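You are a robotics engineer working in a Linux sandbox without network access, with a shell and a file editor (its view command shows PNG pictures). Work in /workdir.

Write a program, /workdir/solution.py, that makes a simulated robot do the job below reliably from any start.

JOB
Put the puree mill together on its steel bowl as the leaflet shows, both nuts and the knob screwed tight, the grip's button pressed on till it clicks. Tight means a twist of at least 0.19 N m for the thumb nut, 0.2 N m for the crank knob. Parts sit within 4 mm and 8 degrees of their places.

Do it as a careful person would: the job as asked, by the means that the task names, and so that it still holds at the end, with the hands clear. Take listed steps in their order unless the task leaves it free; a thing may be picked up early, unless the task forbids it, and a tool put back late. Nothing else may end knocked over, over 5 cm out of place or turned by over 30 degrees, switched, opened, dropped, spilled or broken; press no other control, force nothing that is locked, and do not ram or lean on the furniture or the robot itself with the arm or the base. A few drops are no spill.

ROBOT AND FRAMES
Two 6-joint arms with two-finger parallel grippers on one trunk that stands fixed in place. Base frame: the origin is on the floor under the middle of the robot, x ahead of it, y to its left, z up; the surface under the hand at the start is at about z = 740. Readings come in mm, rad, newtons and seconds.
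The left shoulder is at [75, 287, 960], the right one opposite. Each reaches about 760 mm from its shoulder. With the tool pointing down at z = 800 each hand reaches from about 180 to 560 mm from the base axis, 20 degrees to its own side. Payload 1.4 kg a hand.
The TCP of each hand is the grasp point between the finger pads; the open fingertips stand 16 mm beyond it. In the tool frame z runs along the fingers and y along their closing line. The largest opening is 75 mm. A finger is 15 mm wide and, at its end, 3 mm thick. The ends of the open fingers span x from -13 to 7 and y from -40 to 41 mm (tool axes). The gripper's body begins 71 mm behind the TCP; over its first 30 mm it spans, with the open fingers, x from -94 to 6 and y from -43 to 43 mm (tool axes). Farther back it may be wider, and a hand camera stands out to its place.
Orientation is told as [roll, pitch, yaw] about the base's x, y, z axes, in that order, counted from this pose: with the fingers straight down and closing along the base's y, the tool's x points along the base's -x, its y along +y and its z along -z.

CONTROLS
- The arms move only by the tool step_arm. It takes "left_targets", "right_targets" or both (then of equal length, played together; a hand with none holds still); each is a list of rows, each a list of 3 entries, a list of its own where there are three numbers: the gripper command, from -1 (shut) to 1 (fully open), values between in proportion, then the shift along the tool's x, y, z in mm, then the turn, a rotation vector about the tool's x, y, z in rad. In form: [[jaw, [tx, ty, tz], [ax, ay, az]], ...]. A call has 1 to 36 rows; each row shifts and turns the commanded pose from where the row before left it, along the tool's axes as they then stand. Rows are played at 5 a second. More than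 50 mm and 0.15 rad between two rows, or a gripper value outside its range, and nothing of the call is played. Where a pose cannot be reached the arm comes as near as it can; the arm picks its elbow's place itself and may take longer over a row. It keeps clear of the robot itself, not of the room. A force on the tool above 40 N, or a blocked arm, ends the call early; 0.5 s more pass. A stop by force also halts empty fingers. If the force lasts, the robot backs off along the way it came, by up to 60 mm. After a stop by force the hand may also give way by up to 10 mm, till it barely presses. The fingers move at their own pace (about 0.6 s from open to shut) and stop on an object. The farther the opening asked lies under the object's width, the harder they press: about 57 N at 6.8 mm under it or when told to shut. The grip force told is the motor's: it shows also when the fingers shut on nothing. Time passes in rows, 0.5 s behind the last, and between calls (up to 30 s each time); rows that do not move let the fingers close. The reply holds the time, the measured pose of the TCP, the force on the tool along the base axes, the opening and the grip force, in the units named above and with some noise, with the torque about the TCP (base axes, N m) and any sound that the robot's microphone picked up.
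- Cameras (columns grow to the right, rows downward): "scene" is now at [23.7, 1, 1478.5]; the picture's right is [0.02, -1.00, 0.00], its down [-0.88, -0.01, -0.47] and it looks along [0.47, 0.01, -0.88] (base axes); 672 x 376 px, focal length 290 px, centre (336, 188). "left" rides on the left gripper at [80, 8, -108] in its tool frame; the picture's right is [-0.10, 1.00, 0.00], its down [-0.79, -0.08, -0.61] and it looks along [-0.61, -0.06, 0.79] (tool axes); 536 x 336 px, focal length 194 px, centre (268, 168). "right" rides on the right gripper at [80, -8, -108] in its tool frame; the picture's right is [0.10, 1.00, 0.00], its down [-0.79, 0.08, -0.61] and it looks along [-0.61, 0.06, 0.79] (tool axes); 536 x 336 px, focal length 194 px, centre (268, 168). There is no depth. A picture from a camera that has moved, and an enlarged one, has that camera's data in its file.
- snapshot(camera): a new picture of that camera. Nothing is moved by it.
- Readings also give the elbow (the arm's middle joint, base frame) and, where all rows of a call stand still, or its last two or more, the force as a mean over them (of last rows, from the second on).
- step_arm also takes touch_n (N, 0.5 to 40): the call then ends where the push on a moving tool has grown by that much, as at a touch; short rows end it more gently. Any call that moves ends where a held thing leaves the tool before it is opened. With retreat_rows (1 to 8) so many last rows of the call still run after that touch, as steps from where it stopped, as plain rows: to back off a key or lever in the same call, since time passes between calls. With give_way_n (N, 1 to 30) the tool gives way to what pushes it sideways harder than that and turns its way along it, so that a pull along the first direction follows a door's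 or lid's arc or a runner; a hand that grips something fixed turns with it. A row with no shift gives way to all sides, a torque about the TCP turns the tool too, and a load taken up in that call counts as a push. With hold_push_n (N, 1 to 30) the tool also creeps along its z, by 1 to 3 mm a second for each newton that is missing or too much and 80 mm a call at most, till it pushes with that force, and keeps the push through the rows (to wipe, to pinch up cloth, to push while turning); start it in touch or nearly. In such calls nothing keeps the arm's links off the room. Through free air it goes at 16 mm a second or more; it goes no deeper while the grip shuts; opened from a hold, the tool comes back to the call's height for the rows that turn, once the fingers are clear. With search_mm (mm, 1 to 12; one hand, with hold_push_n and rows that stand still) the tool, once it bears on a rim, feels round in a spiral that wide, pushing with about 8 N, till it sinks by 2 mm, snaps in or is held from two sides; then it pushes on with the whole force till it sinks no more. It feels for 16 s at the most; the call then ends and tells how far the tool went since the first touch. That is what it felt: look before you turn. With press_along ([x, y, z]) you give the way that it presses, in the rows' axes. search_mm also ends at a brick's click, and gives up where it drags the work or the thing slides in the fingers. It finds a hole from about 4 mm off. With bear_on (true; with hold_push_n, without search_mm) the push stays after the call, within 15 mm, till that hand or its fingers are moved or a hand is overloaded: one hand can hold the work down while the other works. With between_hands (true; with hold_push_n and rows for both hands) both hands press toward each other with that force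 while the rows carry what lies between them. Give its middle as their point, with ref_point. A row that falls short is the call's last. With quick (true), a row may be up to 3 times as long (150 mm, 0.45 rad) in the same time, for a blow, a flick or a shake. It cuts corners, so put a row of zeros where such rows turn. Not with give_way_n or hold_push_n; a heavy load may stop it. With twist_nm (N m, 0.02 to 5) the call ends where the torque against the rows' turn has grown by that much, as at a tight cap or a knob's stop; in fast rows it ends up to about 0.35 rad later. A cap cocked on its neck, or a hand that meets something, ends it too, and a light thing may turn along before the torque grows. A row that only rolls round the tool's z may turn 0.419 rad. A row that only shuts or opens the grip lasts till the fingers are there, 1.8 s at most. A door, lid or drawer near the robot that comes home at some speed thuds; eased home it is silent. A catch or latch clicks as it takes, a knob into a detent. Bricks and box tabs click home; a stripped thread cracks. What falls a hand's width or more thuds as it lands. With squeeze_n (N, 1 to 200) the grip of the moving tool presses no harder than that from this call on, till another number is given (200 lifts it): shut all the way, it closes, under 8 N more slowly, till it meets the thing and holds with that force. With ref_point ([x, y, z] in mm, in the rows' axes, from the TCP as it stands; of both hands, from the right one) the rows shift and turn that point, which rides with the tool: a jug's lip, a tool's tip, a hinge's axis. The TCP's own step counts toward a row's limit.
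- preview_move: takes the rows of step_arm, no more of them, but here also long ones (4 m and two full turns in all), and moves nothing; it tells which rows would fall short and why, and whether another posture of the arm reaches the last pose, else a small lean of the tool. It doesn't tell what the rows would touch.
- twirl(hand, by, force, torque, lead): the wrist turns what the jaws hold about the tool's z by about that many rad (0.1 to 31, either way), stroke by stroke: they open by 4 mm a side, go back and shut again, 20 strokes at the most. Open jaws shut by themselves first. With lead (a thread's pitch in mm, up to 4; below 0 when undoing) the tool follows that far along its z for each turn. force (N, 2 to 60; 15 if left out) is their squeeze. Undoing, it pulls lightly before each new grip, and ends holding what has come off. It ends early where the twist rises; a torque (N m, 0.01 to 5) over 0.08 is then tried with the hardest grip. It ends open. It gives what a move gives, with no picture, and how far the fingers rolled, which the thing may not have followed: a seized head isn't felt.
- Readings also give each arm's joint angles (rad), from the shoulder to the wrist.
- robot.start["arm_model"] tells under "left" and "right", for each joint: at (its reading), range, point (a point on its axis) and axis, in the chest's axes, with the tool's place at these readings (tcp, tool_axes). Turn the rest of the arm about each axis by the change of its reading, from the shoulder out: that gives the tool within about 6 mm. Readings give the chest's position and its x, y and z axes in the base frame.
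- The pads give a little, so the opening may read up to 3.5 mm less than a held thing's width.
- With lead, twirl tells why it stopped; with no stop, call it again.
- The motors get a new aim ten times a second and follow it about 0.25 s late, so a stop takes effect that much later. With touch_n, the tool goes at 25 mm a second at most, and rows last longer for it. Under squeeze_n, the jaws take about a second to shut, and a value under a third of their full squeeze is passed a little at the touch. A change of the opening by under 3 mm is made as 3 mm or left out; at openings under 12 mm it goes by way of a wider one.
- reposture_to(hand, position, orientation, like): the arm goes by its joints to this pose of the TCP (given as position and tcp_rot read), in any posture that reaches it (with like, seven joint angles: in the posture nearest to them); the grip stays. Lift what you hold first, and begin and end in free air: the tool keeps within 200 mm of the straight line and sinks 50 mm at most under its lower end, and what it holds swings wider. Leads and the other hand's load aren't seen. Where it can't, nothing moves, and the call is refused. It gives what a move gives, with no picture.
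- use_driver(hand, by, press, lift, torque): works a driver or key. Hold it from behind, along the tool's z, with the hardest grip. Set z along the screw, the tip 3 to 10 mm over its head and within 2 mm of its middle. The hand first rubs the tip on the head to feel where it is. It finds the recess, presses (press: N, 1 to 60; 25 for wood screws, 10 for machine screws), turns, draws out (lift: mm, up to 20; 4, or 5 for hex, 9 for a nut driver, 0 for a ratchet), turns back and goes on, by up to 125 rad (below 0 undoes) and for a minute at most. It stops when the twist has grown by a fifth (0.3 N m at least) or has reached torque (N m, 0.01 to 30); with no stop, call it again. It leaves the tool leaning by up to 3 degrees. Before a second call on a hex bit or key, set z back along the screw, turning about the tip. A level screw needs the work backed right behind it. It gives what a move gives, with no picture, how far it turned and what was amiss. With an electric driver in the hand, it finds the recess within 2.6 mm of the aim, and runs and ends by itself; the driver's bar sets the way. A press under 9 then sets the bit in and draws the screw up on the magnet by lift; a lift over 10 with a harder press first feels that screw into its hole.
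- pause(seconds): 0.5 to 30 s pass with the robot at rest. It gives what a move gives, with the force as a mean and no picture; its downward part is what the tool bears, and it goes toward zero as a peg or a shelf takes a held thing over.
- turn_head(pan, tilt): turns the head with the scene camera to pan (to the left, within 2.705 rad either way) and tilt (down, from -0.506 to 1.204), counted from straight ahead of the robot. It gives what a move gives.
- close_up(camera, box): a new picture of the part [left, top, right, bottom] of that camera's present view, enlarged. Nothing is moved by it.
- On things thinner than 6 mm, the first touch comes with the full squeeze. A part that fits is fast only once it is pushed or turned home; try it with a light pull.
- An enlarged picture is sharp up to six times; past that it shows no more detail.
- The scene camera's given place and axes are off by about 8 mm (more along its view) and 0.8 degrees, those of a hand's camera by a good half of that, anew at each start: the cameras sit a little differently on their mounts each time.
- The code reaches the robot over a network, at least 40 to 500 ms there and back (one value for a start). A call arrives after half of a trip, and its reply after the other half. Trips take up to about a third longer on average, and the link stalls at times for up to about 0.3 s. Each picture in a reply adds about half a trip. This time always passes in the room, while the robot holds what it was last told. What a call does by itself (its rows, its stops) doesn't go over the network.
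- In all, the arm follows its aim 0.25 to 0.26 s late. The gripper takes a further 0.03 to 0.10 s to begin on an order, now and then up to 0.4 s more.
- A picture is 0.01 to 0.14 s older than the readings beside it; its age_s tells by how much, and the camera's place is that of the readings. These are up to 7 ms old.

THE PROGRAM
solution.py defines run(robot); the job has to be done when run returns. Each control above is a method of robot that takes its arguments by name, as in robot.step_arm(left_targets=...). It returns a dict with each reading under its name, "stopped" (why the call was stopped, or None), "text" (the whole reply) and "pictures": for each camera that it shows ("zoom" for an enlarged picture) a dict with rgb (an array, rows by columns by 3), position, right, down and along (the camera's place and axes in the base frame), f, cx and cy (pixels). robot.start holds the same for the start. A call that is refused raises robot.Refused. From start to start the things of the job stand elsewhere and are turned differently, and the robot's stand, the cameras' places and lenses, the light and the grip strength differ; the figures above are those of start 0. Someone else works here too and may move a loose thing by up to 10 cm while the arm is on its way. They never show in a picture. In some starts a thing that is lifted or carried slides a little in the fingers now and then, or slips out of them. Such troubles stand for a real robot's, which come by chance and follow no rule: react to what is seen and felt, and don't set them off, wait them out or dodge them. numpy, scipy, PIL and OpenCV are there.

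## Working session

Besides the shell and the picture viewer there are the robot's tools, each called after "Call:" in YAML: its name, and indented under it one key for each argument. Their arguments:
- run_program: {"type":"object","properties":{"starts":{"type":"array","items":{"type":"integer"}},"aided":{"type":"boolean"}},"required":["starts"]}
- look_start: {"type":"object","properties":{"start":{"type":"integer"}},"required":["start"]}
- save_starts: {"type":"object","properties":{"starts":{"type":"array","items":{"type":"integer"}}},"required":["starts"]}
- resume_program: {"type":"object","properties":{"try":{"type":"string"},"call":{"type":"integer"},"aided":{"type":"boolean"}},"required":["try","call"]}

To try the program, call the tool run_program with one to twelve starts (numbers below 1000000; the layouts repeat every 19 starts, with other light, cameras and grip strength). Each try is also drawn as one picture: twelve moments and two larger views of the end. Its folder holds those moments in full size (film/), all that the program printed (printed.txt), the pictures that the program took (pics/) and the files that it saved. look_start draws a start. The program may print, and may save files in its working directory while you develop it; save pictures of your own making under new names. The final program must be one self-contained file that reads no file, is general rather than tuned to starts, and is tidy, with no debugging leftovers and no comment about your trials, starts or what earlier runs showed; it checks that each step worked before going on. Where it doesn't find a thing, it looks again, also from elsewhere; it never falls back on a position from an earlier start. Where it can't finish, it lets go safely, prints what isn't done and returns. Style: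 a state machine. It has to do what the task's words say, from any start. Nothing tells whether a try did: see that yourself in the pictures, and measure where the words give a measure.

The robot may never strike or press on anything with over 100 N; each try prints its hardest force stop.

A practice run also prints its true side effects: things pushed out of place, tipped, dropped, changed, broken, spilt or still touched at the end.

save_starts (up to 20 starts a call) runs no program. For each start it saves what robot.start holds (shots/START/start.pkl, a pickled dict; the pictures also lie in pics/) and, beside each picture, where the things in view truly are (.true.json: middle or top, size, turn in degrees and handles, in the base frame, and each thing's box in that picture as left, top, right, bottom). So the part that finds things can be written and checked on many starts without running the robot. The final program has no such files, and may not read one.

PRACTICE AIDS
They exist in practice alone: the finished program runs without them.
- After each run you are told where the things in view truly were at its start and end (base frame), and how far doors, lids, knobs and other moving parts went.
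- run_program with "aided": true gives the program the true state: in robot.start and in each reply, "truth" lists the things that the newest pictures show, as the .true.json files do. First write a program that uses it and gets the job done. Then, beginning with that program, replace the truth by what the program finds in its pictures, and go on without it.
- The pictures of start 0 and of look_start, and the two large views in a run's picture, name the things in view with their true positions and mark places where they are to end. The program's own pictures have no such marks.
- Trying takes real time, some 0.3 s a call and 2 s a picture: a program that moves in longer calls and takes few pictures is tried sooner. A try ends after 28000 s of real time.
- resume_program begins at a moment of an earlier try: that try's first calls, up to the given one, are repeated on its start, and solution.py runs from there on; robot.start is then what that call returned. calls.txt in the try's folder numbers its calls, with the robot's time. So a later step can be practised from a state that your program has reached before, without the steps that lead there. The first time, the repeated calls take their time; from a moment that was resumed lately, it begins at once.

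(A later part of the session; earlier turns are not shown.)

```bash
cd /workdir; cat src/40_*.py src/45_*.py
```

```text
# ---------------------------------------------------------------- fitting shapes to pictures

class EdgeTrack:
    """The edges of some bodies as one view shows them, and the picture's edges near them."""

    def __init__(self, view, bodies, others=()):
        eye = view.pose[:3, 3]
        points, tangents = [], []
        for shape, pose in bodies:
            local_points, local_tangents = shape.edges_from(apply(inverse(pose), eye))
            points.append(apply(pose, local_points))
            tangents.append(local_tangents @ pose[:3, :3].T)
        points, tangents = np.vstack(points), np.vstack(tangents)
        keep = view.shows(view.project(points), 3) & ((points - eye) @ view.pose[:3, 2] > 20)
        keep[keep] = in_sight(points[keep], eye, [*bodies, *others])
        self.view, self.points, self.tangents = view, points[keep], tangents[keep]
        self.scale = view.f / max(np.median((points - eye) @ view.pose[:3, 2]), 30)
        self.pixels = self.normals = self.offsets = self.strengths = None

    def place(self, motion):
        points = apply(motion, self.points)
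        self.pixels = self.view.project(points)
        along = unit(self.view.project(points + 0.1 * self.tangents @ motion[:3, :3].T) - self.pixels)
        self.normals = along[:, ::-1] * (1, -1)

    def shift_scores(self, motion, step, radius):
        """How much edge the points meet under each shift in the picture, by up to radius steps of so many pixels."""
        self.place(motion)
        maps, size = self.view.edge_maps(step, radius), 2 * radius + 1
        sectors = np.round(np.arctan2(self.normals[:, 1], self.normals[:, 0]) / (np.pi / 8)).astype(int) % 8
        cells = np.round((self.pixels + 0.5) / step - 0.5).astype(int)
        inside = np.flatnonzero(np.all((cells >= 0) & (cells + size <= maps[0].shape[::-1]), axis=1))
        stride = len(inside) // 250 + 1
        scores = np.zeros((size, size), np.float32)
        for sector, (col, row) in zip(sectors[inside[::stride]].tolist(), cells[inside[::stride]].tolist()):
            scores += maps[sector][row:row + size, col:col + size]
        return scores * stride

    def scan(self, motion, radius):
        """Notes the picture's edges that cross each point's normal within so many pixels."""
        self.place(motion)
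        steps = np.arange(-np.ceil(radius) - 2, np.ceil(radius) + 2.1, 0.5)
        along = self.normals[:, ::-1] * (1, -1)
        lines = []
        for side in (-1.5, 0, 1.5):
            spots = ((self.pixels + side * along)[:, None] + self.normals[:, None] * steps[:, None]).astype(np.float32)
            lines.append(cv2.remap(self.view.smooth, spots, None, cv2.INTER_CUBIC, borderMode=cv2.BORDER_REPLICATE))
        colours = np.mean(lines, axis=0)
        slope = norm(colours[:, 2:] - colours[:, :-2])
        crosswise = norm(lines[2] - lines[0])[:, 2:-2] / 3
        before, at, after = slope[:, :-2], slope[:, 1:-1], slope[:, 2:]
        peaks = (at >= before) & (at > after) & (at > 0.4 * ndimage.maximum_filter1d(at, 13, axis=1))
        self.offsets = steps[2:-2] + 0.5 * np.clip(peak_offset(before, at, after), -1, 1)
        self.strengths = peaks * edge_strength(np.maximum(at - 1.5 * crosswise, 0), colours[:, 2:-2].mean(axis=2))

    def travel(self, motion):
        return np.sum((self.view.project(apply(motion, self.points)) - self.pixels) * self.normals, axis=1)

    def pull(self, motion, tolerance):
        """For each point, the way to its likeliest edge in pixels and how much that counts."""
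        gaps = self.offsets - self.travel(motion)[:, None]
        weights = self.strengths * np.exp(-0.5 * (gaps / tolerance) ** 2)
        best = (np.arange(len(gaps)), weights.argmax(axis=1))
        return gaps[best], weights[best]


class Fit:
    """The pose at which a group of shapes best matches the edges in some views.

    shapes are (shape, pose within the group); spread gives the expected error of the guess along and about
    its own axes; others are bodies that may be in the way.
    """

    EDGE_NOISE = 1.5

    def __init__(self, shapes, guess, views, spread, others=()):
        self.shapes, self.guess, self.views, self.others = shapes, guess, views, others
        self.spread = np.maximum(spread, 1e-6)
        self.change = np.zeros(6)
        self.score, self.seen = 0.0, 0
        self.size = max(norm(apply(place, shape.points)).max() for shape, place in shapes)
        self.pitch = float(np.clip(self.size / 50, 0.7, 2.0))
        self.refine(self.search())
        while self.size > 50 and min(self.spread[3:5]) > 0.01 and 0.1 < self.score < 0.64 and self.retry_tilted():
            pass

    @property
    def pose(self):
        return self.pose_at(self.change)

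    def pose_at(self, change):
        return self.guess @ frame(turn(change[3:]), change[:3])

    def tracks(self):
        bodies = [(shape, self.pose @ place) for shape, place in self.shapes]
        tracks = [EdgeTrack(view, bodies, self.others) for view in self.views]
        return [track for track in tracks if len(track.points) >= 8], inverse(self.pose)

    def search(self):
        """The best change on a grid that spans twice the spread."""
        steps = np.array([self.pitch] * 3 + [2 * self.pitch / self.size] * 3)
        marks = [step * np.arange(-count, count + 1) for step, count in zip(steps, np.round(2 * self.spread / steps))]
        shifts = np.array(list(itertools.product(*marks[:3])))
        best, best_change, tracks = 0.0, self.change, None
        for rotation in itertools.product(*marks[3:]):
            if tracks is None or norm(rotation - self.change[3:]) > 0.35:
                self.change = np.r_[0, 0, 0, rotation]
                tracks, back = self.tracks()
            motion = self.pose_at(np.r_[0, 0, 0, rotation]) @ back
            total = np.zeros(len(shifts))
            for track in tracks:
                step = max(1, round(self.pitch * track.scale))
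                radius = int(norm(shifts[0]) * track.scale / step / 4 + 1) * 5
                middle = apply(motion, track.points.mean(axis=0))
                cells = (track.view.project(middle + shifts @ self.guess[:3, :3].T) - track.view.project(middle)) / step
                total += ndimage.map_coordinates(track.shift_scores(motion, step, radius), radius + cells.T[::-1], order=1)
            total *= 1 - 0.02 * (norm(shifts / self.spread[:3]) ** 2 + norm(rotation / self.spread[3:]) ** 2)
            if total.max() > best:
                best, best_change = total.max(), np.r_[shifts[total.argmax()], rotation]
        return best_change

    def retry_tilted(self):
        """Starts again from tilted poses, since a fit can settle on a neighbouring edge; returns whether that helped."""
        outcomes = [(self.score, self.seen, self.change)]
        for start in self.change + 0.04 * np.vstack([np.eye(6)[3:5], -np.eye(6)[3:5]]):
            self.refine(start)
            if self.score > outcomes[0][0] + 0.04:
                outcomes.append((self.score, self.seen, self.change))
        self.score, self.seen, self.change = max(outcomes, key=lambda outcome: outcome[0])
        return len(outcomes) > 1

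    def refine(self, start):
        self.change = start
        for stage in ((1.0, 1.0, 0.7, 0.7, 0.5, 0.35), (0.25, 0.1, 0.0, 0.0)):
            tracks, back = self.tracks()
            if not tracks:
                return
            for track in tracks:
                track.scan(np.eye(4), 2.5 * (0.8 + stage[0] * self.pitch * track.scale))
            for share in stage:
                weights = self.improve(tracks, back, share * self.pitch)
        self.score, self.seen = weights.mean(), len(weights)

    def improve(self, tracks, back, tolerance):
        """One weighted least-squares step toward the edges."""
        information, gradient = np.eye(6), -self.change / self.spread
        motion, all_weights = self.pose @ back, []
        for track in tracks:
            gaps, weights = track.pull(motion, 0.8 + tolerance * track.scale)
            slopes = np.column_stack([track.travel(self.pose_at(self.change + step) @ back)
                                      for step in np.diag(1e-3 * self.spread)])
            slopes = (slopes - track.travel(motion)[:, None]) / (1e-3 * self.EDGE_NOISE)
            information += slopes.T @ (slopes * weights[:, None])
            gradient += slopes.T @ (gaps * weights) / self.EDGE_NOISE
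            all_weights.append(weights)
        self.change = self.change + np.linalg.solve(information, gradient) * self.spread
        return np.concatenate(all_weights)


# ---------------------------------------------------------------- finding things on the table

class Overview:
    """What one camera shows on the table, from a wide picture and enlarged tiles of it."""

    CELL = 2

    def __init__(self, wide, tiles):
        self.wide, self.tiles, self.eye = wide, tiles, wide.pose[:3, 3]
        rgb, covered = wide.from_above(TableMap.CORNER, TableMap.SHAPE)
        for tile in tiles:
            sharp, inside = tile.from_above(TableMap.CORNER, TableMap.SHAPE)
            rgb[inside] = sharp[inside]
        logs = log_colours(rgb)[::self.CELL, ::self.CELL]
        self.green = covered[::self.CELL, ::self.CELL] & (greenness(logs) > 0.07) & (logs[..., 1] > logs[..., 0])
        patches = ndimage.label(ndimage.binary_opening(ndimage.median_filter(self.green, 3), iterations=3))[0]
        bare = patches == 1 + np.argmax(np.bincount(patches.ravel(), minlength=2)[1:])
        self.top = np.zeros(bare.shape, np.uint8)
        if bare.any():
            cv2.fillConvexPoly(self.top, cv2.convexHull(cv2.findNonZero(bare.astype(np.uint8))), 1)
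        self.colours = self.sort_colours(logs, bare)
        self.unexplained = cv2.erode(self.top, np.ones((11, 11), np.uint8))
        self.bodies = []

    @staticmethod
    def sort_colours(logs, bare):
        """A mask for each colour, judged against the table's own colour nearby."""
        sums = np.dstack([logs, np.ones(bare.shape, np.float32)]) * bare[..., None]
        sums = cv2.blur(sums, (91, 91)) + 0.05 * cv2.blur(sums, (401, 401))
        table = sums[..., :3] / (sums[..., 3:] + 1e-9)
        light = (logs - table).mean(axis=2)
        warm, yellow = -np.moveaxis(np.diff(logs - table), 2, 0)
        neutral = (warm - yellow > 0.13) & (warm < 0.3) & (yellow < 0)
        return {"white": neutral & (light > 0.1), "steel": neutral & (light > -0.6), "black": neutral & (light < -0.5),
                "red": (warm > 0.7) & (yellow < 0.4), "brass": (warm > 0.2) & (yellow > 0.5),
                "wood": (np.abs(warm - 0.42) < 0.15) & (np.abs(yellow - 0.23) < 0.15)}

    def outline(self, points):
        """The polygon of cells, as columns and rows, that a body with these points hides."""
        drop = np.maximum(self.eye[2] - points[:, 2:], 30)
        spots = self.eye + (points - self.eye) * (self.eye[2] - TABLE_Z) / drop
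        return cv2.convexHull(np.round((spots[:, :2] - TableMap.CORNER)[:, ::-1] / self.CELL).astype(np.int32))[:, 0]

    def account_for(self, shape, pose):
        self.bodies.append((shape, pose))
        outline = self.outline(apply(pose, shape.points))
        cv2.polylines(cv2.fillConvexPoly(self.unexplained, outline, 0), [outline], True, 0, 2)

    def overlook(self, balls):
        for *centre, radius in balls:
            cv2.fillConvexPoly(self.unexplained, self.outline(centre + radius * np.array([heading(yaw) for yaw in ALL_ROUND])), 0)

    def hides(self, part, pose):
        others = [body for body in self.bodies if norm(body[1][:3, 3] - pose[:3, 3]) > 15]
        return in_sight(part.points(pose), self.eye, others, 2).mean() < 0.8

    def match_outline(self, part, pose, evidence, box, area):
        """Shifts the pose to where the part's outline covers most evidence in the box; returns score and pose."""
        outline = self.outline(apply(pose, part.face))
        low = outline.min(axis=0) - 4
        size = (outline.max(axis=0) + 5 - low)[::-1]
        inside = cv2.fillConvexPoly(np.zeros(size, np.float32), outline - low, 1)
        band = cv2.dilate(inside, None, iterations=4) - cv2.dilate(inside, None)
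        first = np.maximum([span.start for span in box] - size // 2, 0)
        last = [span.stop for span in box] + size // 2
        scores = cv2.filter2D(evidence[first[0]:last[0], first[1]:last[1]], -1,
                              inside / area - 0.5 * band / band.sum(), borderType=cv2.BORDER_CONSTANT)
        cells = first + np.unravel_index(scores.argmax(), scores.shape) - low[::-1] - size // 2
        scale = self.CELL * (1 - part.face[:, 2].min() / (self.eye[2] - TABLE_Z))
        return scores.max(), shifted(pose, np.r_[scale * cells, 0])

    def likely_poses(self, part, z):
        """Where the part may stand, going by its colour and outline; the likeliest first."""
        own = self.colours[part.colour] & (self.unexplained > 0)
        evidence = np.pad(own.astype(np.float32) - self.green, (0, 150))
        found = []
        for box in ndimage.find_objects(ndimage.label(ndimage.binary_closing(own, iterations=2))[0]):
            pose = upright(*(TableMap.CORNER + [self.CELL * (span.start + span.stop) / 2 for span in box]), z)
            area = cv2.contourArea(self.outline(apply(pose, part.face))) + 20
            if own[box].sum() < 0.06 * area:
                continue
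            for yaws in np.arange(0, part.period or 0.1, 15 * DEG), np.linspace(-1, 1, 7) * 9 * DEG:
                score, pose = max((self.match_outline(part, pose @ spun(yaw), evidence, box, area)
                                   for yaw in yaws), key=lambda match: match[0])
            found.append((score, pose))
        found.sort(key=lambda match: -match[0])
        poses = []
        for score, pose in found:
            if score > 0.5 * found[0][0] and all(norm(pose[:2, 3] - other[:2, 3]) > part.radius for other in poses):
                poses.append(pose)
        trace("likely", part.name, [round(float(score), 2) for score, _ in found[:4]])
        return poses[:3]

    def views_of(self, points):
        shares = [tile.shows(tile.project(points), 5).mean() for tile in self.tiles]
        if max(shares) == 1:
            return [self.tiles[np.argmax(shares)]]
        return [tile for tile, share in zip(self.tiles, shares) if share > 0.1] if sum(shares) > 0.8 else [self.wide]

    def find(self, part, z=TABLE_Z):
        """The pose at which the part stands on the table, or None."""
        middle = frame(position=(-24 if part.name == "crank" else 0, 0, 0))
        reach = 1.5 + 0.04 * part.radius
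        spread = (reach, reach, 0, 0, 0, part.period * (0.25 if part.period > np.pi else 0.03))
        fits = [Fit([(part.shape, middle)], pose @ inverse(middle), self.views_of(part.points(pose)), spread, self.bodies)
                for pose in self.likely_poses(part, z)]
        trace("find", part.name, [(round(float(fit.score), 2), fit.seen) for fit in fits])
        fits = [fit for fit in fits if part.matches(fit)]
        return max(fits, key=lambda fit: fit.score).pose @ middle if fits else None
```

```bash
cd /workdir; cat src/50_*.py
```

```text
# ---------------------------------------------------------------- the arms

class Kinematics:
    """Closed-form joint angles of an arm, from the model that the robot gives."""

    STIFFNESS = np.array([80, 80, 80, 11.5, 15, 10]) * 1e3

    def __init__(self, model, chest):
        points, axes = np.array(model["point"]) + chest, np.array(model["axis"])
        tool = frame(np.array(model["tool_axes"]).T, np.array(model["tcp"]) + chest)
        self.limits = np.array(model["range"])[[0, 1, 3, 4, 5, 6]]
        self.base = points[0] * (1, 1, 0)
        wrist = points[6] + axes[6] * ((points[5] - points[6]) @ axes[6])
        self.wrist_in_tool = apply(inverse(tool), wrist)
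        outward = np.cross(axes[1], UP)
        chain = [complex((p - self.base) @ outward, p[2]) for p in (points[1], points[3], points[4], wrist)]
        self.shoulder = chain[0]
        self.lengths = np.abs(np.diff(chain))
        self.signs = np.sign([axes[0, 2], -1, -1, -1, axes[5] @ outward, axes[6] @ tool[:3, 2]])
        self.zero = np.zeros(6)
        self.zero = np.array(model["at"])[[0, 1, 3, 4, 5, 6]] - self.solve(tool)[0]

    def solve(self, pose):
        """Joint angles, points on the joints' axes and those axes; None where the arm is too short."""
        wrist = apply(pose, self.wrist_in_tool)
        azimuth = bearing(wrist - self.base)
        outward, across = heading(azimuth), heading(azimuth + np.pi / 2)
        along = pose[:3, 2]
        pitch = np.arctan2(along @ outward, -along[2]) - np.pi / 2
        upper, fore, neck = self.lengths
        knuckle = complex((wrist - self.base) @ outward, wrist[2]) - neck * np.exp(1j * pitch)
        line = knuckle - self.shoulder
        cosine = (abs(line) ** 2 + upper ** 2 - fore ** 2) / (2 * abs(line) * upper)
        if abs(cosine) >= 1:
            return None
        raised = np.angle(line) + np.arccos(cosine)
        elbow = self.shoulder + upper * np.exp(1j * raised)
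        slope = np.angle(knuckle - elbow)
        swing_axis = unit(np.cross(along, across))
        roll = np.arctan2(-pose[:3, 1] @ swing_axis, pose[:3, 0] @ swing_axis)
        angles = [azimuth, raised, slope - raised, pitch - slope, np.arcsin(along @ across), wrapped(roll + np.pi)]
        points = [self.base + outward * p.real + UP * p.imag for p in (self.shoulder, elbow, knuckle)]
        return (self.zero + self.signs * angles, np.array([self.base, *points, wrist, wrist]),
                np.array([UP, across, across, across, swing_axis, along]))

    def joint_axes(self, pose):
        """Points on the joints' axes and those axes, at the pose or as near to it as the arm gets."""
        while (solved := self.solve(pose)) is None:
            pose = shifted(pose, 0.05 * (self.base + (300, 0, 900) - pose[:3, 3]))
        return solved[1:]

    def give(self, pose, point, load):
        """The change of the pose as the soft joints bend under a load that pulls down at the point."""
        points, axes = self.joint_axes(pose)
        bends = -load * np.cross(axes, point - points)[:, 2] / self.STIFFNESS
        return bends @ np.hstack([np.cross(axes, pose[:3, 3] - points), axes])

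    def roll(self, pose):
        """How far the hand is turned from looking straight away from the shoulder."""
        return wrapped(yaw_of(pose[:3, :3] @ TOOL_DOWN) - bearing(pose[:3, 3] - self.base))

    def to_polar(self, pose):
        """The pose as numbers that can be blended without winding the wrist up."""
        offset, level = pose[:3, 3] - self.base, pose[:3, :3] @ TOOL_DOWN
        return np.r_[norm(offset[:2]), bearing(offset), offset[2], self.roll(pose), rotvec_of(turn(-UP * yaw_of(level)) @ level)]

    def from_polar(self, polar):
        radius, azimuth, z, roll, *tilt = polar
        return frame(turn(UP * (azimuth + roll)) @ turn(tilt) @ TOOL_DOWN, self.base + radius * heading(azimuth) + z * UP)

    def sweep(self, start, end):
        """Poses about 20 mm apart on an arc round the shoulder."""
        first, last = self.to_polar(start), self.to_polar(end)
        count = int(norm((last - first) * (1, max(first[0], last[0]), 1, 120, 120, 120, 0)) / 20) + 1
        return [self.from_polar(polar) for polar in np.linspace(first, last, count + 1)[1:]]

    def balls(self, pose):
        """The wrist and the forearm as rows of x, y, z and radius."""
        solved = self.solve(pose)
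        if solved is None:
            return np.array([[*apply(pose, self.wrist_in_tool), 90]])
        (_, _, elbow, knuckle, wrist, _), axes = solved[1:]
        outward = axes[4] * np.sign(axes[4] @ (np.cross(axes[1], UP) + UP))
        centres = [*np.linspace(elbow, knuckle, 6), wrist, wrist + 55 * outward]
        return np.column_stack([centres, (90, 90, 70, 50, 45, 45, 45, 45)])

    def slack(self, pose):
        """How far the joints stay from their limits, and the camera from the arm; below 0 the pose is out of reach."""
        solved = self.solve(pose)
        if solved is None:
            return -1.0
        angles, (_, shoulder, elbow, knuckle, _, _), _ = solved
        stretch = self.lengths[:2].sum() - norm(knuckle - shoulder)
        camera, upper = apply(pose, CAMERA_AT) - shoulder, (elbow - shoulder) / self.lengths[0]
        camera_gap = norm(camera - max(camera @ upper, 0) * upper) - 64
        return min(*(angles - self.limits[:, 0]), *(self.limits[:, 1] - angles), (stretch - 6) / 60, camera_gap / 80)


class PoseError:
    """Learns how the hand's true pose differs from the pose that its motors read."""

    NOISE = np.array([1.0, 1.0, 1.0, 0.004, 0.004, 0.004])

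    def __init__(self, kinematics):
        self.kinematics = kinematics
        self.samples = []
        self.weights = None

    def basis(self, read):
        """Columns: the change of pose that each likely cause would bring, at its likely size."""
        points, axes = self.kinematics.joint_axes(read)
        none, columns = np.zeros(3), []
        for sweep, axis in zip(np.cross(axes, read[:3, 3] - points), axes):
            columns += [0.015 * np.r_[sweep, axis], 0.04 * np.r_[none, axis], 3e-5 * sweep[2] * np.r_[sweep, axis]]
        for axis in (*np.eye(3), *read[:3, :3].T, axes[1], np.cross(axes[1], UP), axes[4]):
            columns += [np.r_[4 * axis, none], np.r_[none, 0.004 * axis]]
        for axis in axes[3:5]:
            columns.append(np.r_[2 * np.cross(axis, read[:3, 0]), none])
        return np.array(columns).T

    def learn(self, read, true):
        self.samples = [s for s in self.samples if self.nearness(s[0], read) < 0.95]
        self.samples.append((read, self.basis(read), change_between(read, true)))
        rows = np.vstack([basis / self.NOISE[:, None] for _, basis, _ in self.samples])
        values = np.concatenate([error / self.NOISE for _, _, error in self.samples])
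        self.weights = np.linalg.solve(rows.T @ rows + np.eye(rows.shape[1]), rows.T @ values)

    @staticmethod
    def nearness(one, other):
        change = change_between(one, other)
        return np.exp(-(norm(change[:3]) / 200) ** 2 - (norm(change[3:]) / 1.0) ** 2)

    def at(self, read):
        if not self.samples:
            return np.zeros(6)
        last, basis, error = self.samples[-1]
        return self.basis(read) @ self.weights + self.nearness(last, read) * (error - basis @ self.weights)

    def true_pose(self, read):
        return nudged(read, self.at(read))

    def read_pose(self, true):
        read = true
        for _ in range(3):
            read = nudged(true, -self.at(read))
        return read


def tremble(row):
    return heading(1.5 * row) + 1.3 * np.sin(1.5 * row + 1) * UP


class Arm:
    """One arm with its gripper and camera, moved by true poses.

    reply holds the robot's last readings, for both arms.  held is the part in the fingers and hold its pose in the
    tool's frame; brace is the width of the grip by which the hand steadies the mill, if it does.
    """

    def __init__(self, robot, side, reply):
        self.robot, self.side, self.reply = robot, side, reply
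        self.kinematics = Kinematics(robot.start["arm_model"][side], robot.start["chest position"])
        self.error = PoseError(self.kinematics)
        self.command = self.read
        self.opening = FULL_OPENING
        self.sag = np.zeros(6)
        self.held = self.hold = self.brace = None
        self.load = 0.0
        self.mount = inverse(self.read) @ View(robot.start["pictures"][side]).told_pose
        self.park_pose = tool_pose((120, 530 * SIDES[side], 1000), 70 * DEG * SIDES[side])

    def reading(self, name):
        return np.array(self.reply[f"{self.side}_{name}"])

    @property
    def read(self):
        rotation = Rotation.from_euler("xyz", self.reading("tcp_rot")).as_matrix()
        return frame(rotation @ TOOL_DOWN, self.reading("position"))

    @property
    def pose(self):
        return self.error.true_pose(self.read)

    @property
    def idle(self):
        return not (self.held or self.brace)

    @property
    def parked(self):
        return norm((self.pose - self.park_pose)[:3, 3]) < 50

    @property
    def bodies(self):
        pose = self.pose
        return [(PALM, pose)] + [(shape, pose @ place) for shape, place in fingers_at(self.reading("gripper_width"))]

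    def balls(self, pose, opening):
        hand = hand_balls(int(np.ceil(opening)))
        return np.vstack([np.column_stack([apply(pose, hand[:, :3]), hand[:, 3]]), self.kinematics.balls(pose)])

    def loaded_balls(self, pose):
        balls = [self.balls(pose, max(self.opening, self.reading("gripper_width")))]
        if self.held:
            balls.append(self.held.balls(pose @ self.hold))
        return np.vstack(balls)

    def height_over(self, seat):
        return (self.pose @ self.hold - seat)[2, 3]

    def droop(self, pose):
        return self.kinematics.give(pose, (pose @ self.hold)[:3, 3], self.load) if self.load else np.zeros(6)

    def slack(self, pose):
        return self.kinematics.slack(nudged(pose, -self.error.at(pose) - self.droop(pose)))

    def within_reach(self, pose):
        """The pose, drawn in and leant toward the shoulder as far as it has to be."""
        inward = unit((self.kinematics.base - pose[:3, 3]) * (1, 1, 0))
        poses = (nudged(pose, steps * np.r_[8 * inward, 2 * DEG * np.cross(UP, inward)]) for steps in range(25))
        return next((nearer for nearer in poses if self.slack(nearer) > 0.05), pose)

    def command_for(self, pose):
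        return nudged(self.error.read_pose(pose), -self.sag - self.droop(pose))

    def rows_through(self, commands, pace, spin):
        """Rows, as finely as the robot reads them, that lead through the commands; and the command after each row."""
        rows, poses, last = [], [], self.command
        jaw = float(np.clip(2 * self.opening / FULL_OPENING - 1, -1, 1))
        for start, end in zip([last, *commands], commands):
            change = change_between(start, end)
            count = max(1, np.ceil(norm(change[:3]) / pace), np.ceil(norm(change[3:]) / spin))
            for share in np.arange(1, count + 1) / count:
                step = inverse(last) @ nudged(start, share * change)
                shift, rotvec = np.round(step[:3, 3], 1), np.round(rotvec_of(step[:3, :3]), 4)
                last = last @ frame(turn(rotvec), shift)
                rows.append([jaw, shift.tolist(), rotvec.tolist()])
                poses.append(last)
        return rows, poses

    def play(self, commands, pace=40.0, spin=0.13, shut_from=None, **options):
        """Leads the commanded pose through the given ones; returns whether a twist that was asked for stopped it."""
        rows, poses = self.rows_through(commands, pace, spin)
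        for row in rows[shut_from:] if shut_from else ():
            row[0], self.opening = -1.0, 0.0
        while rows:
            reply = self.robot.step_arm(**{f"{self.side}_targets": rows[:36]}, **options)
            self.reply.clear()
            self.reply.update(reply)
            self.command, rows, poses, stopped = poses[:36][-1], rows[36:], poses[36:], self.reply["stopped"]
            if stopped or "out of reach" in self.reply["text"]:
                miss = self.lag
                self.start_afresh()
                if stopped and "twist_nm" in options:
                    return True
                if stopped or norm(miss[:3]) > 22 or norm(miss[3:]) > 0.25:
                    raise Setback(f"the {self.side} arm stopped: {stopped or 'out of reach'}")
                rows, poses = self.rows_through(poses, pace, spin)
        return False

    @property
    def lag(self):
        """How far the hand is from its command, beyond what is expected."""
        return change_between(self.command, self.read) - self.droop(self.read) - self.sag

    def start_afresh(self):
        """After a stop, and on letting go under strain, the robot takes the measured pose as its command."""
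        self.command, self.sag = self.read, np.zeros(6)

    def set_jaws(self, opening):
        letting_go, self.opening = opening > self.opening and self.reading("gripper_force") > 8, opening
        self.play([self.command])
        if letting_go and norm(self.lag[:3]) > 6:
            self.start_afresh()

    def grips(self, width):
        return abs(self.reading("gripper_width") + 1 - width) < 2.5 and self.reading("gripper_force") > 8

    def move(self, *poses, **options):
        return self.play([self.command_for(pose) for pose in poses], **options)

    def shake_to(self, *poses, **options):
        """Ends a move with a fading tremble, which frees the joints from their friction."""
        commands = [self.command_for(pose) for pose in poses]
        self.play(commands + [shifted(commands[-1], (4 - row / 4) * tremble(row)) for row in range(17)], **options)
        self.sag = self.sag + self.lag * np.interp(norm(self.lag[:3]), (2.5, 7), (0.55, 0.9))

    def look(self, table):
        """A picture from the hand; where it shows enough table, the hand's true pose is learnt."""
        if (key := f"{self.side}_view") not in self.reply:
            view = self.reply[key] = View(self.robot.snapshot(camera=self.side)["pictures"][self.side], self.pose @ self.mount)
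            view.matched = (self.error.samples and table.locate(view, 14)) or table.locate(view, 60)
            if view.matched:
                self.error.learn(self.read, view.pose @ inverse(self.mount))
        return self.reply[key]

    def find_fingers(self, wide):
        """Corrects the camera's place on the hand by where it sees the fingers."""
        fingers = fingers_at(self.reading("gripper_width"))
        rough = Fit(fingers, wide.pose @ inverse(self.mount), [wide], (7, 5, 8, 0, 0, 0))
        tips = np.vstack([apply(rough.pose @ place, shape.points[shape.points[:, 2] > -15]) for shape, place in fingers])
        fine = Fit(fingers, rough.pose, [close_up(self.robot, self.side, wide, tips), wide], (2, 2, 2, 0.003, 0.003, 0.003))
        trace("fingers", self.side, change_between(self.mount, inverse(fine.pose) @ wide.pose), fine.score)
        if fine.score > 0.6:
            self.mount = inverse(fine.pose) @ wide.pose


def close_up(robot, camera, wide, points, border=6.0):
    """An enlarged picture of the part of a wide view that holds the points."""
    pixels = wide.project(points)
    low, high = pixels.min(axis=0) - border, pixels.max(axis=0) + border
    size = np.ceil(wide.size * np.clip(np.max((high - low) / wide.size), 1 / 6, 0.9))
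    corner = np.clip(np.round((low + high - size) / 2), 0, wide.size - size)
    box = [int(v) for v in (*corner, *(corner + size))]
    return View(robot.close_up(camera=camera, box=box)["pictures"]["zoom"], wide.pose)
```

```bash
cd /workdir; cat src/60_*.py
```

```text
# ---------------------------------------------------------------- the bench: what is where, and how to get there

CRUISE_Z = TABLE_Z + 135


def room(balls, bodies):
    """The least gap between the balls and the bodies or the trunk, counted up to 40 mm."""
    centres, radii = balls[:, :3], balls[:, 3]
    gap = 40.0
    for shape, pose in (*bodies, TRUNK):
        near = norm(centres - pose[:3, 3]) - radii < shape.reach + gap
        if near.any():
            gap = min(gap, np.min(clearance(centres[near], [(shape, pose)]) - radii[near]))
    return gap


def gap_between(balls, others):
    return np.min(cdist(balls[:, :3], others[:, :3]) - balls[:, 3:] - others[:, 3])


class Bench:
    """The robot's picture of the table and the things on it."""

    def __init__(self, robot):
        self.robot = robot
        reply = dict(robot.start)
        self.arms = [Arm(robot, side, reply) for side in SIDES]
        self.things = make_things()
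        self.parts = [self.things[name] for name in STACK]
        self.scene = self.tiles = self.table = self.top = None

    def other(self, arm):
        return self.arms[arm is self.arms[0]]

    def standing(self, *left_out):
        carried = [arm.held for arm in self.arms]
        return [thing for thing in self.things.values() if thing.pose is not None and thing not in (*left_out, *carried)]

    def bodies(self, *left_out):
        return [thing.body for thing in self.standing(*left_out)]

    @property
    def mill(self):
        return [part for part in self.parts if part.mounted]

    @property
    def missing(self):
        return [part for part in self.parts if part.pose is None]

    @property
    def braced(self):
        return any(arm.brace for arm in self.arms)

    @property
    def next_part(self):
        return next((part for part in self.parts if not part.mounted), None)

    # ------------------------------------------------------------ calibration

    def picture_scene(self):
        picture = self.robot.snapshot(camera="scene")["pictures"]["scene"]
        self.scene = View(picture, self.scene and self.scene.pose)
        self.tiles = [close_up(self.robot, "scene", self.scene,
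                               [(x + dx, y + dy, TABLE_Z) for dx in (0, 300) for dy in (0, 460)], border=2)
                      for x in (150, 450) for y in (-690, -230, 230)]

    def map_table(self):
        """Maps the table from the scene camera and levels that map by pictures from the hands, which it returns."""
        for arm in self.arms:
            arm.move(tool_pose((260, 400 * SIDES[arm.side], 1000)), arm.park_pose)
        self.robot.turn_head(pan=0.0, tilt=1.05)
        self.picture_scene()
        self.table = TableMap(self.tiles)
        sights = []
        for arm in self.arms:
            for y, yaw in ((420, 10 * DEG), (200, -20 * DEG)):
                arm.move(tool_pose((380, y * SIDES[arm.side], 930), yaw * SIDES[arm.side]))
                view = arm.look(self.table)
                arm.find_fingers(view)
                if view.matched:
                    sights.append((arm, arm.read, view, self.scene.project(view.matched[1])))
            arm.move(tool_pose((260, 400 * SIDES[arm.side], 1000)))
        if not sights:
            raise Setback("the hands' cameras don't recognise the table")

        def misses(x):
            scene_pose = nudged(self.scene.pose, np.r_[0, 0, 0, x[:2], 0])
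            return np.concatenate([(view.project(self.scene.on_level(pixels, pose=scene_pose), nudged(view.pose, change))
                                    - view.matched[0]).ravel()
                                   for (_, _, view, pixels), change in zip(sights, x[2:].reshape(-1, 6))])

        x = least_squares(misses, np.zeros(2 + 6 * len(sights)), x_scale="jac").x
        for (_, _, view, _), change in zip(sights, x[2:].reshape(-1, 6)):
            view.pose = nudged(view.pose, change)
        for view in (*self.tiles, self.scene):
            view.pose = nudged(view.pose, np.r_[0, 0, 0, x[:2], 0])
        return sights

    def adjust_map(self, sights):
        """Scales the map by the sizes of the large parts and shifts it to agree with the arms' readings."""
        overview = Overview(self.scene, self.tiles)
        large = [self.things[name] for name in ("leaflet", "hopper", "bar", "bowl", "disc")]
        self.take_stock(overview, large)
        fits = [self.fit(part, overview.views_of(part.points()), (8, 8, 12, 0, 0, 0.01))
                for part in large[1:] if part.pose is not None]
        for thing in self.things.values():
            thing.pose = None
        if len(fits) < 2:
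            raise Setback("the mill's large parts are not in view")
        shrink = np.median([fit.change[2] for fit in fits]) / (self.scene.pose[2, 3] - TABLE_Z)
        foot = np.r_[self.scene.pose[:2, 3], TABLE_Z]
        offset = np.mean([read - view.pose @ inverse(arm.mount) for arm, read, view, _ in sights], axis=0)[:3, 3]
        for view in (self.scene, *self.tiles, *(view for _, _, view, _ in sights)):
            view.pose = shifted(view.pose, shrink * (foot - view.pose[:3, 3]) + offset * (1, 1, 0))
        self.table = TableMap(self.tiles)
        for arm in self.arms:
            arm.error = PoseError(arm.kinematics)
        for arm, read, view, _ in sights:
            arm.error.learn(read, view.pose @ inverse(arm.mount))

    # ------------------------------------------------------------ finding

    def take_stock(self, overview, things):
        """Finds the things anew; one that is hidden from this camera stays where it was last seen."""
        former = {thing: thing.pose for thing in things}
        for body in (TRUNK, *self.bodies(*things)):
            overview.account_for(*body)
        for thing in things:
            thing.pose = self.find_bar(overview) if thing.name == "bar" else overview.find(thing)
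            if thing.pose is None and former[thing] is not None and overview.hides(thing, former[thing]):
                thing.pose = former[thing]
            if thing.pose is not None:
                overview.account_for(*thing.body)
        left, right = self.things["left nut"], self.things["right nut"]
        if all(nut.pose is not None and not (nut.mounted or nut.perched) for nut in (left, right)):
            right.pose, left.pose = sorted((left.pose, right.pose), key=lambda pose: pose[1, 3])

    def find_bar(self, overview):
        """The bar lies on its rest at first, and later maybe on the table."""
        bar, rest = self.things["bar"], self.things["rest"]
        pose = overview.find(bar, TABLE_Z + REST_HEIGHT)
        if pose is not None and rest.pose is None:
            rest.pose = shifted(pose, -REST_HEIGHT * UP)
            overview.account_for(*rest.body)
        return pose if pose is not None and clearance([pose[:3, 3]], [rest.body])[0] < 20 else overview.find(bar)

    def survey(self):
        """Finds all that lies on the table in the last pictures of the scene."""
        overview = Overview(self.scene, self.tiles)
        self.top = overview.top
        if len(self.mill) > 1:
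            self.find_mill(overview)
        else:
            self.things["bowl"].mounted = False
        self.take_stock(overview, [thing for thing in self.things.values() if thing.name != "rest"
                                   and (not (thing.mounted or thing.perched) if thing in self.parts else thing.pose is None)])

    def look_for_missing(self, overview):
        for arm in self.arms:
            if arm.brace and overview.wide is self.scene:
                overview.overlook(arm.balls(arm.pose, arm.brace))
        self.take_stock(overview, self.missing)

    def fit_mill(self, views, spread):
        base = self.mill[0].pose
        return Fit([(part.shape, inverse(base) @ part.pose) for part in self.mill], base, views, spread,
                   self.in_the_way(*self.mill))

    def find_mill(self, overview):
        points = np.vstack([part.points() for part in self.mill])
        for views, reach, swing in ((overview.views_of(points), 6, 0.05), (overview.tiles, 55, 0.25)):
            fit = self.fit_mill(views, (reach, reach, 0, 0, 0, swing))
            if self.mill[0].matches(fit):
                self.place(self.mill[0], fit.pose)
                return

    # ------------------------------------------------------------ measuring

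    def close_ups(self, arms, points):
        """Enlarged views of the points; a camera that doesn't find its own place counts only if no other does."""
        views = {arm.side: arm.look(self.table) for arm in arms}
        sides = [side for side in views if views[side].matched] or views
        return [close_up(self.robot, side, views[side], points, border=9) for side in sides]

    def in_the_way(self, *left_out):
        bodies = self.bodies(*left_out)
        for arm in self.arms:
            bodies += arm.bodies
            if arm.held and arm.held not in left_out:
                bodies.append((arm.held.shape, arm.pose @ arm.hold))
        return bodies

    def fit(self, part, views, spread):
        spread = np.multiply(spread, (1, 1, 1, 1, 1, part.period > 0))
        return Fit([(part.shape, np.eye(4))], part.pose, views, spread, self.in_the_way(part))

    def measure(self, part, views, *spreads):
        """Corrects the part's pose, trying the wider spreads if the match is poor; returns whether it was seen."""
        fits = []
        for spread in spreads:
            if not fits or fits[-1].score < (0.5 if part.colour == "steel" else 0.6):
                fits.append(self.fit(part, views, spread))
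        fit = max(fits, key=lambda one: one.score - 0.04 * fits.index(one))
        if not part.matches(fit):
            return False
        self.place(part, fit.pose)
        return True

    def carries(self, part, other):
        return other is part or (other.host is not None and self.carries(part, self.things[other.host]))

    def place(self, part, pose):
        """Notes where the part is.  In the mill, what it carries goes with it, and the hopper drags its bowl along."""
        motion, slide = pose @ inverse(part.pose), (pose - part.pose)[:3, 3] * (1, 1, 0) * (part.host == "bowl")
        for other in self.parts:
            if part.mounted and (other.mounted or other.perched):
                other.pose = motion @ other.pose if self.carries(part, other) else shifted(other.pose, slide)
        part.pose = pose

    def measure_hold(self, arm, views):
        """Corrects how the held part lies between the fingers; returns whether it was seen."""
        part, pads = arm.held, frame(position=(0, 0, 10))
        swivel = 0.04 if part.name in ("hopper", "crank", "paddle") else 0.012
        for spread in ((2.2, 0.7, 2.2, 0.012, 0.05, swivel), (6, 1, 6, 0.015, 0.15, 2 * swivel)):
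            fit = Fit([(part.shape, inverse(pads) @ arm.hold)], arm.pose @ pads, views, spread, self.in_the_way(part))
            if fit.score > 0.45:
                break
        if part.matches(fit):
            arm.hold = inverse(arm.pose) @ fit.pose @ inverse(pads) @ arm.hold
        return part.matches(fit)

    def locate_hand(self, arm):
        """Learns the hand's true pose from the table or, where it sees too little of that, from the mill."""
        view = arm.look(self.table)
        if not view.matched and len(self.mill) > 1:
            fit = self.fit_mill([view], (4, 4, 4, 0, 0, 0))
            if fit.seen > 200 and fit.score > 0.3:
                arm.error.learn(arm.read, fit.guess @ inverse(fit.pose) @ arm.pose)

    # ------------------------------------------------------------ moving

    def room_on_the_way(self, arm, pose):
        balls, other = arm.loaded_balls(pose), self.other(arm)
        return min(room(balls, self.bodies()), gap_between(balls, other.balls(other.read, other.opening)) - 10,
                   np.min(balls[:, 2] - balls[:, 3]) - TABLE_Z)

    def route(self, arm, goal, spare=16):
        """Poses that lead up, over and down to the goal with room to spare, or None."""
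        start, kinematics = arm.pose, arm.kinematics
        ends = [(pose[:2, 3], min(self.room_on_the_way(arm, pose) - 2, 3)) for pose in (start, goal)]

        def through(*corners):
            return [pose for a, b in zip(corners, corners[1:]) if not np.allclose(a, b) for pose in kinematics.sweep(a, b)]

        def free(*corners):
            return all(self.room_on_the_way(arm, pose) > min(spare, *(gap + 0.3 * max(norm(pose[:2, 3] - end) - 5, 0)
                                                                    for end, gap in ends))
                       and arm.slack(pose) > 0 for pose in through(*corners)[::-1])

        def climbs(pose, level):
            tops = (shifted(pose, rise * UP) for rise in np.arange(level - pose[2, 3], 0, -10))
            top = next((top for top in tops if arm.slack(top) > 0.05), pose)
            radius, azimuth, _, *turned = kinematics.to_polar(pose)
            for back, swerve in ((0, 0), (90, 0), (180, 0), (40, 0.2), (40, -0.2), (-90, 0)):
                polar = (max(radius - back, 125), azimuth + swerve, level, *turned)
                corners = (pose, top, arm.within_reach(kinematics.from_polar(polar)))
                if free(*corners):
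                    yield corners

        if (min(start[2, 3], goal[2, 3]) > CRUISE_Z or norm(start[:2, 3] - goal[:2, 3]) < 30) and free(start, goal):
            return through(start, goal)[::-2][::-1] or [goal]
        for level in max(start[2, 3], goal[2, 3], CRUISE_Z) + np.arange(0, 220, 35):
            ups, downs = [], []
            for up, down in itertools.zip_longest(climbs(start, level), climbs(goal, level)):
                ups, downs = ups + [up] * bool(up), downs + [down] * bool(down)
                if ups and downs and free(ups[-1][-1], downs[-1][-1]):
                    return through(*ups[-1], *downs[-1][::-1])[::-2][::-1]
        return None

    def make_way(self, arm, *poses):
        """Parks the other arm if it is idle and near any of these poses."""
        other = self.other(arm)
        if other.idle and any(gap_between(arm.loaded_balls(pose), other.loaded_balls(other.pose)) < 15 for pose in poses):
            self.park(other)

    def travel(self, arm, goal, shake=False):
        self.make_way(arm, goal)
        if not (poses := self.route(arm, goal)):
            self.withdraw(self.other(arm))
            poses = self.route(arm, goal) or self.route(arm, goal, spare=2)
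        if not poses:
            raise Impasse(f"the {arm.side} arm finds no free way")
        (arm.shake_to if shake else arm.move)(*poses, pace=45)

    def withdraw(self, arm, spare=16):
        if arm.idle and not arm.parked and (poses := self.route(arm, arm.park_pose, spare)):
            arm.move(*poses, pace=45)

    def park(self, arm):
        """Brings the arm out of the way; if the other one hems it in, that goes first."""
        for spare, one in itertools.product((16, 2), (arm, self.other(arm), arm)):
            if not arm.parked:
                self.withdraw(one, spare)
        if not arm.parked:
            raise Impasse(f"the {arm.side} arm cannot get out of the way")

    def settle(self, arm, goal, tolerance):
        """Brings the hand to a goal close by, as judged by its camera."""
        sag = arm.sag
        for attempt in range(3):
            arm.shake_to(goal, pace=12)
            if norm((arm.sag - sag)[:3]) > 10:
                arm.sag = sag
                arm.move(backed(arm.pose, 10), pace=8)
                raise Setback(f"something blocks the {arm.side} hand")
            self.locate_hand(arm)
            miss = change_between(goal, arm.pose)
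            trace("settle", miss)
            if norm(miss * (1, 1, 0.5, 40, 40, 40)) < tolerance + 0.7 * attempt:
                return


def trace(*words):
    print(*words)
```

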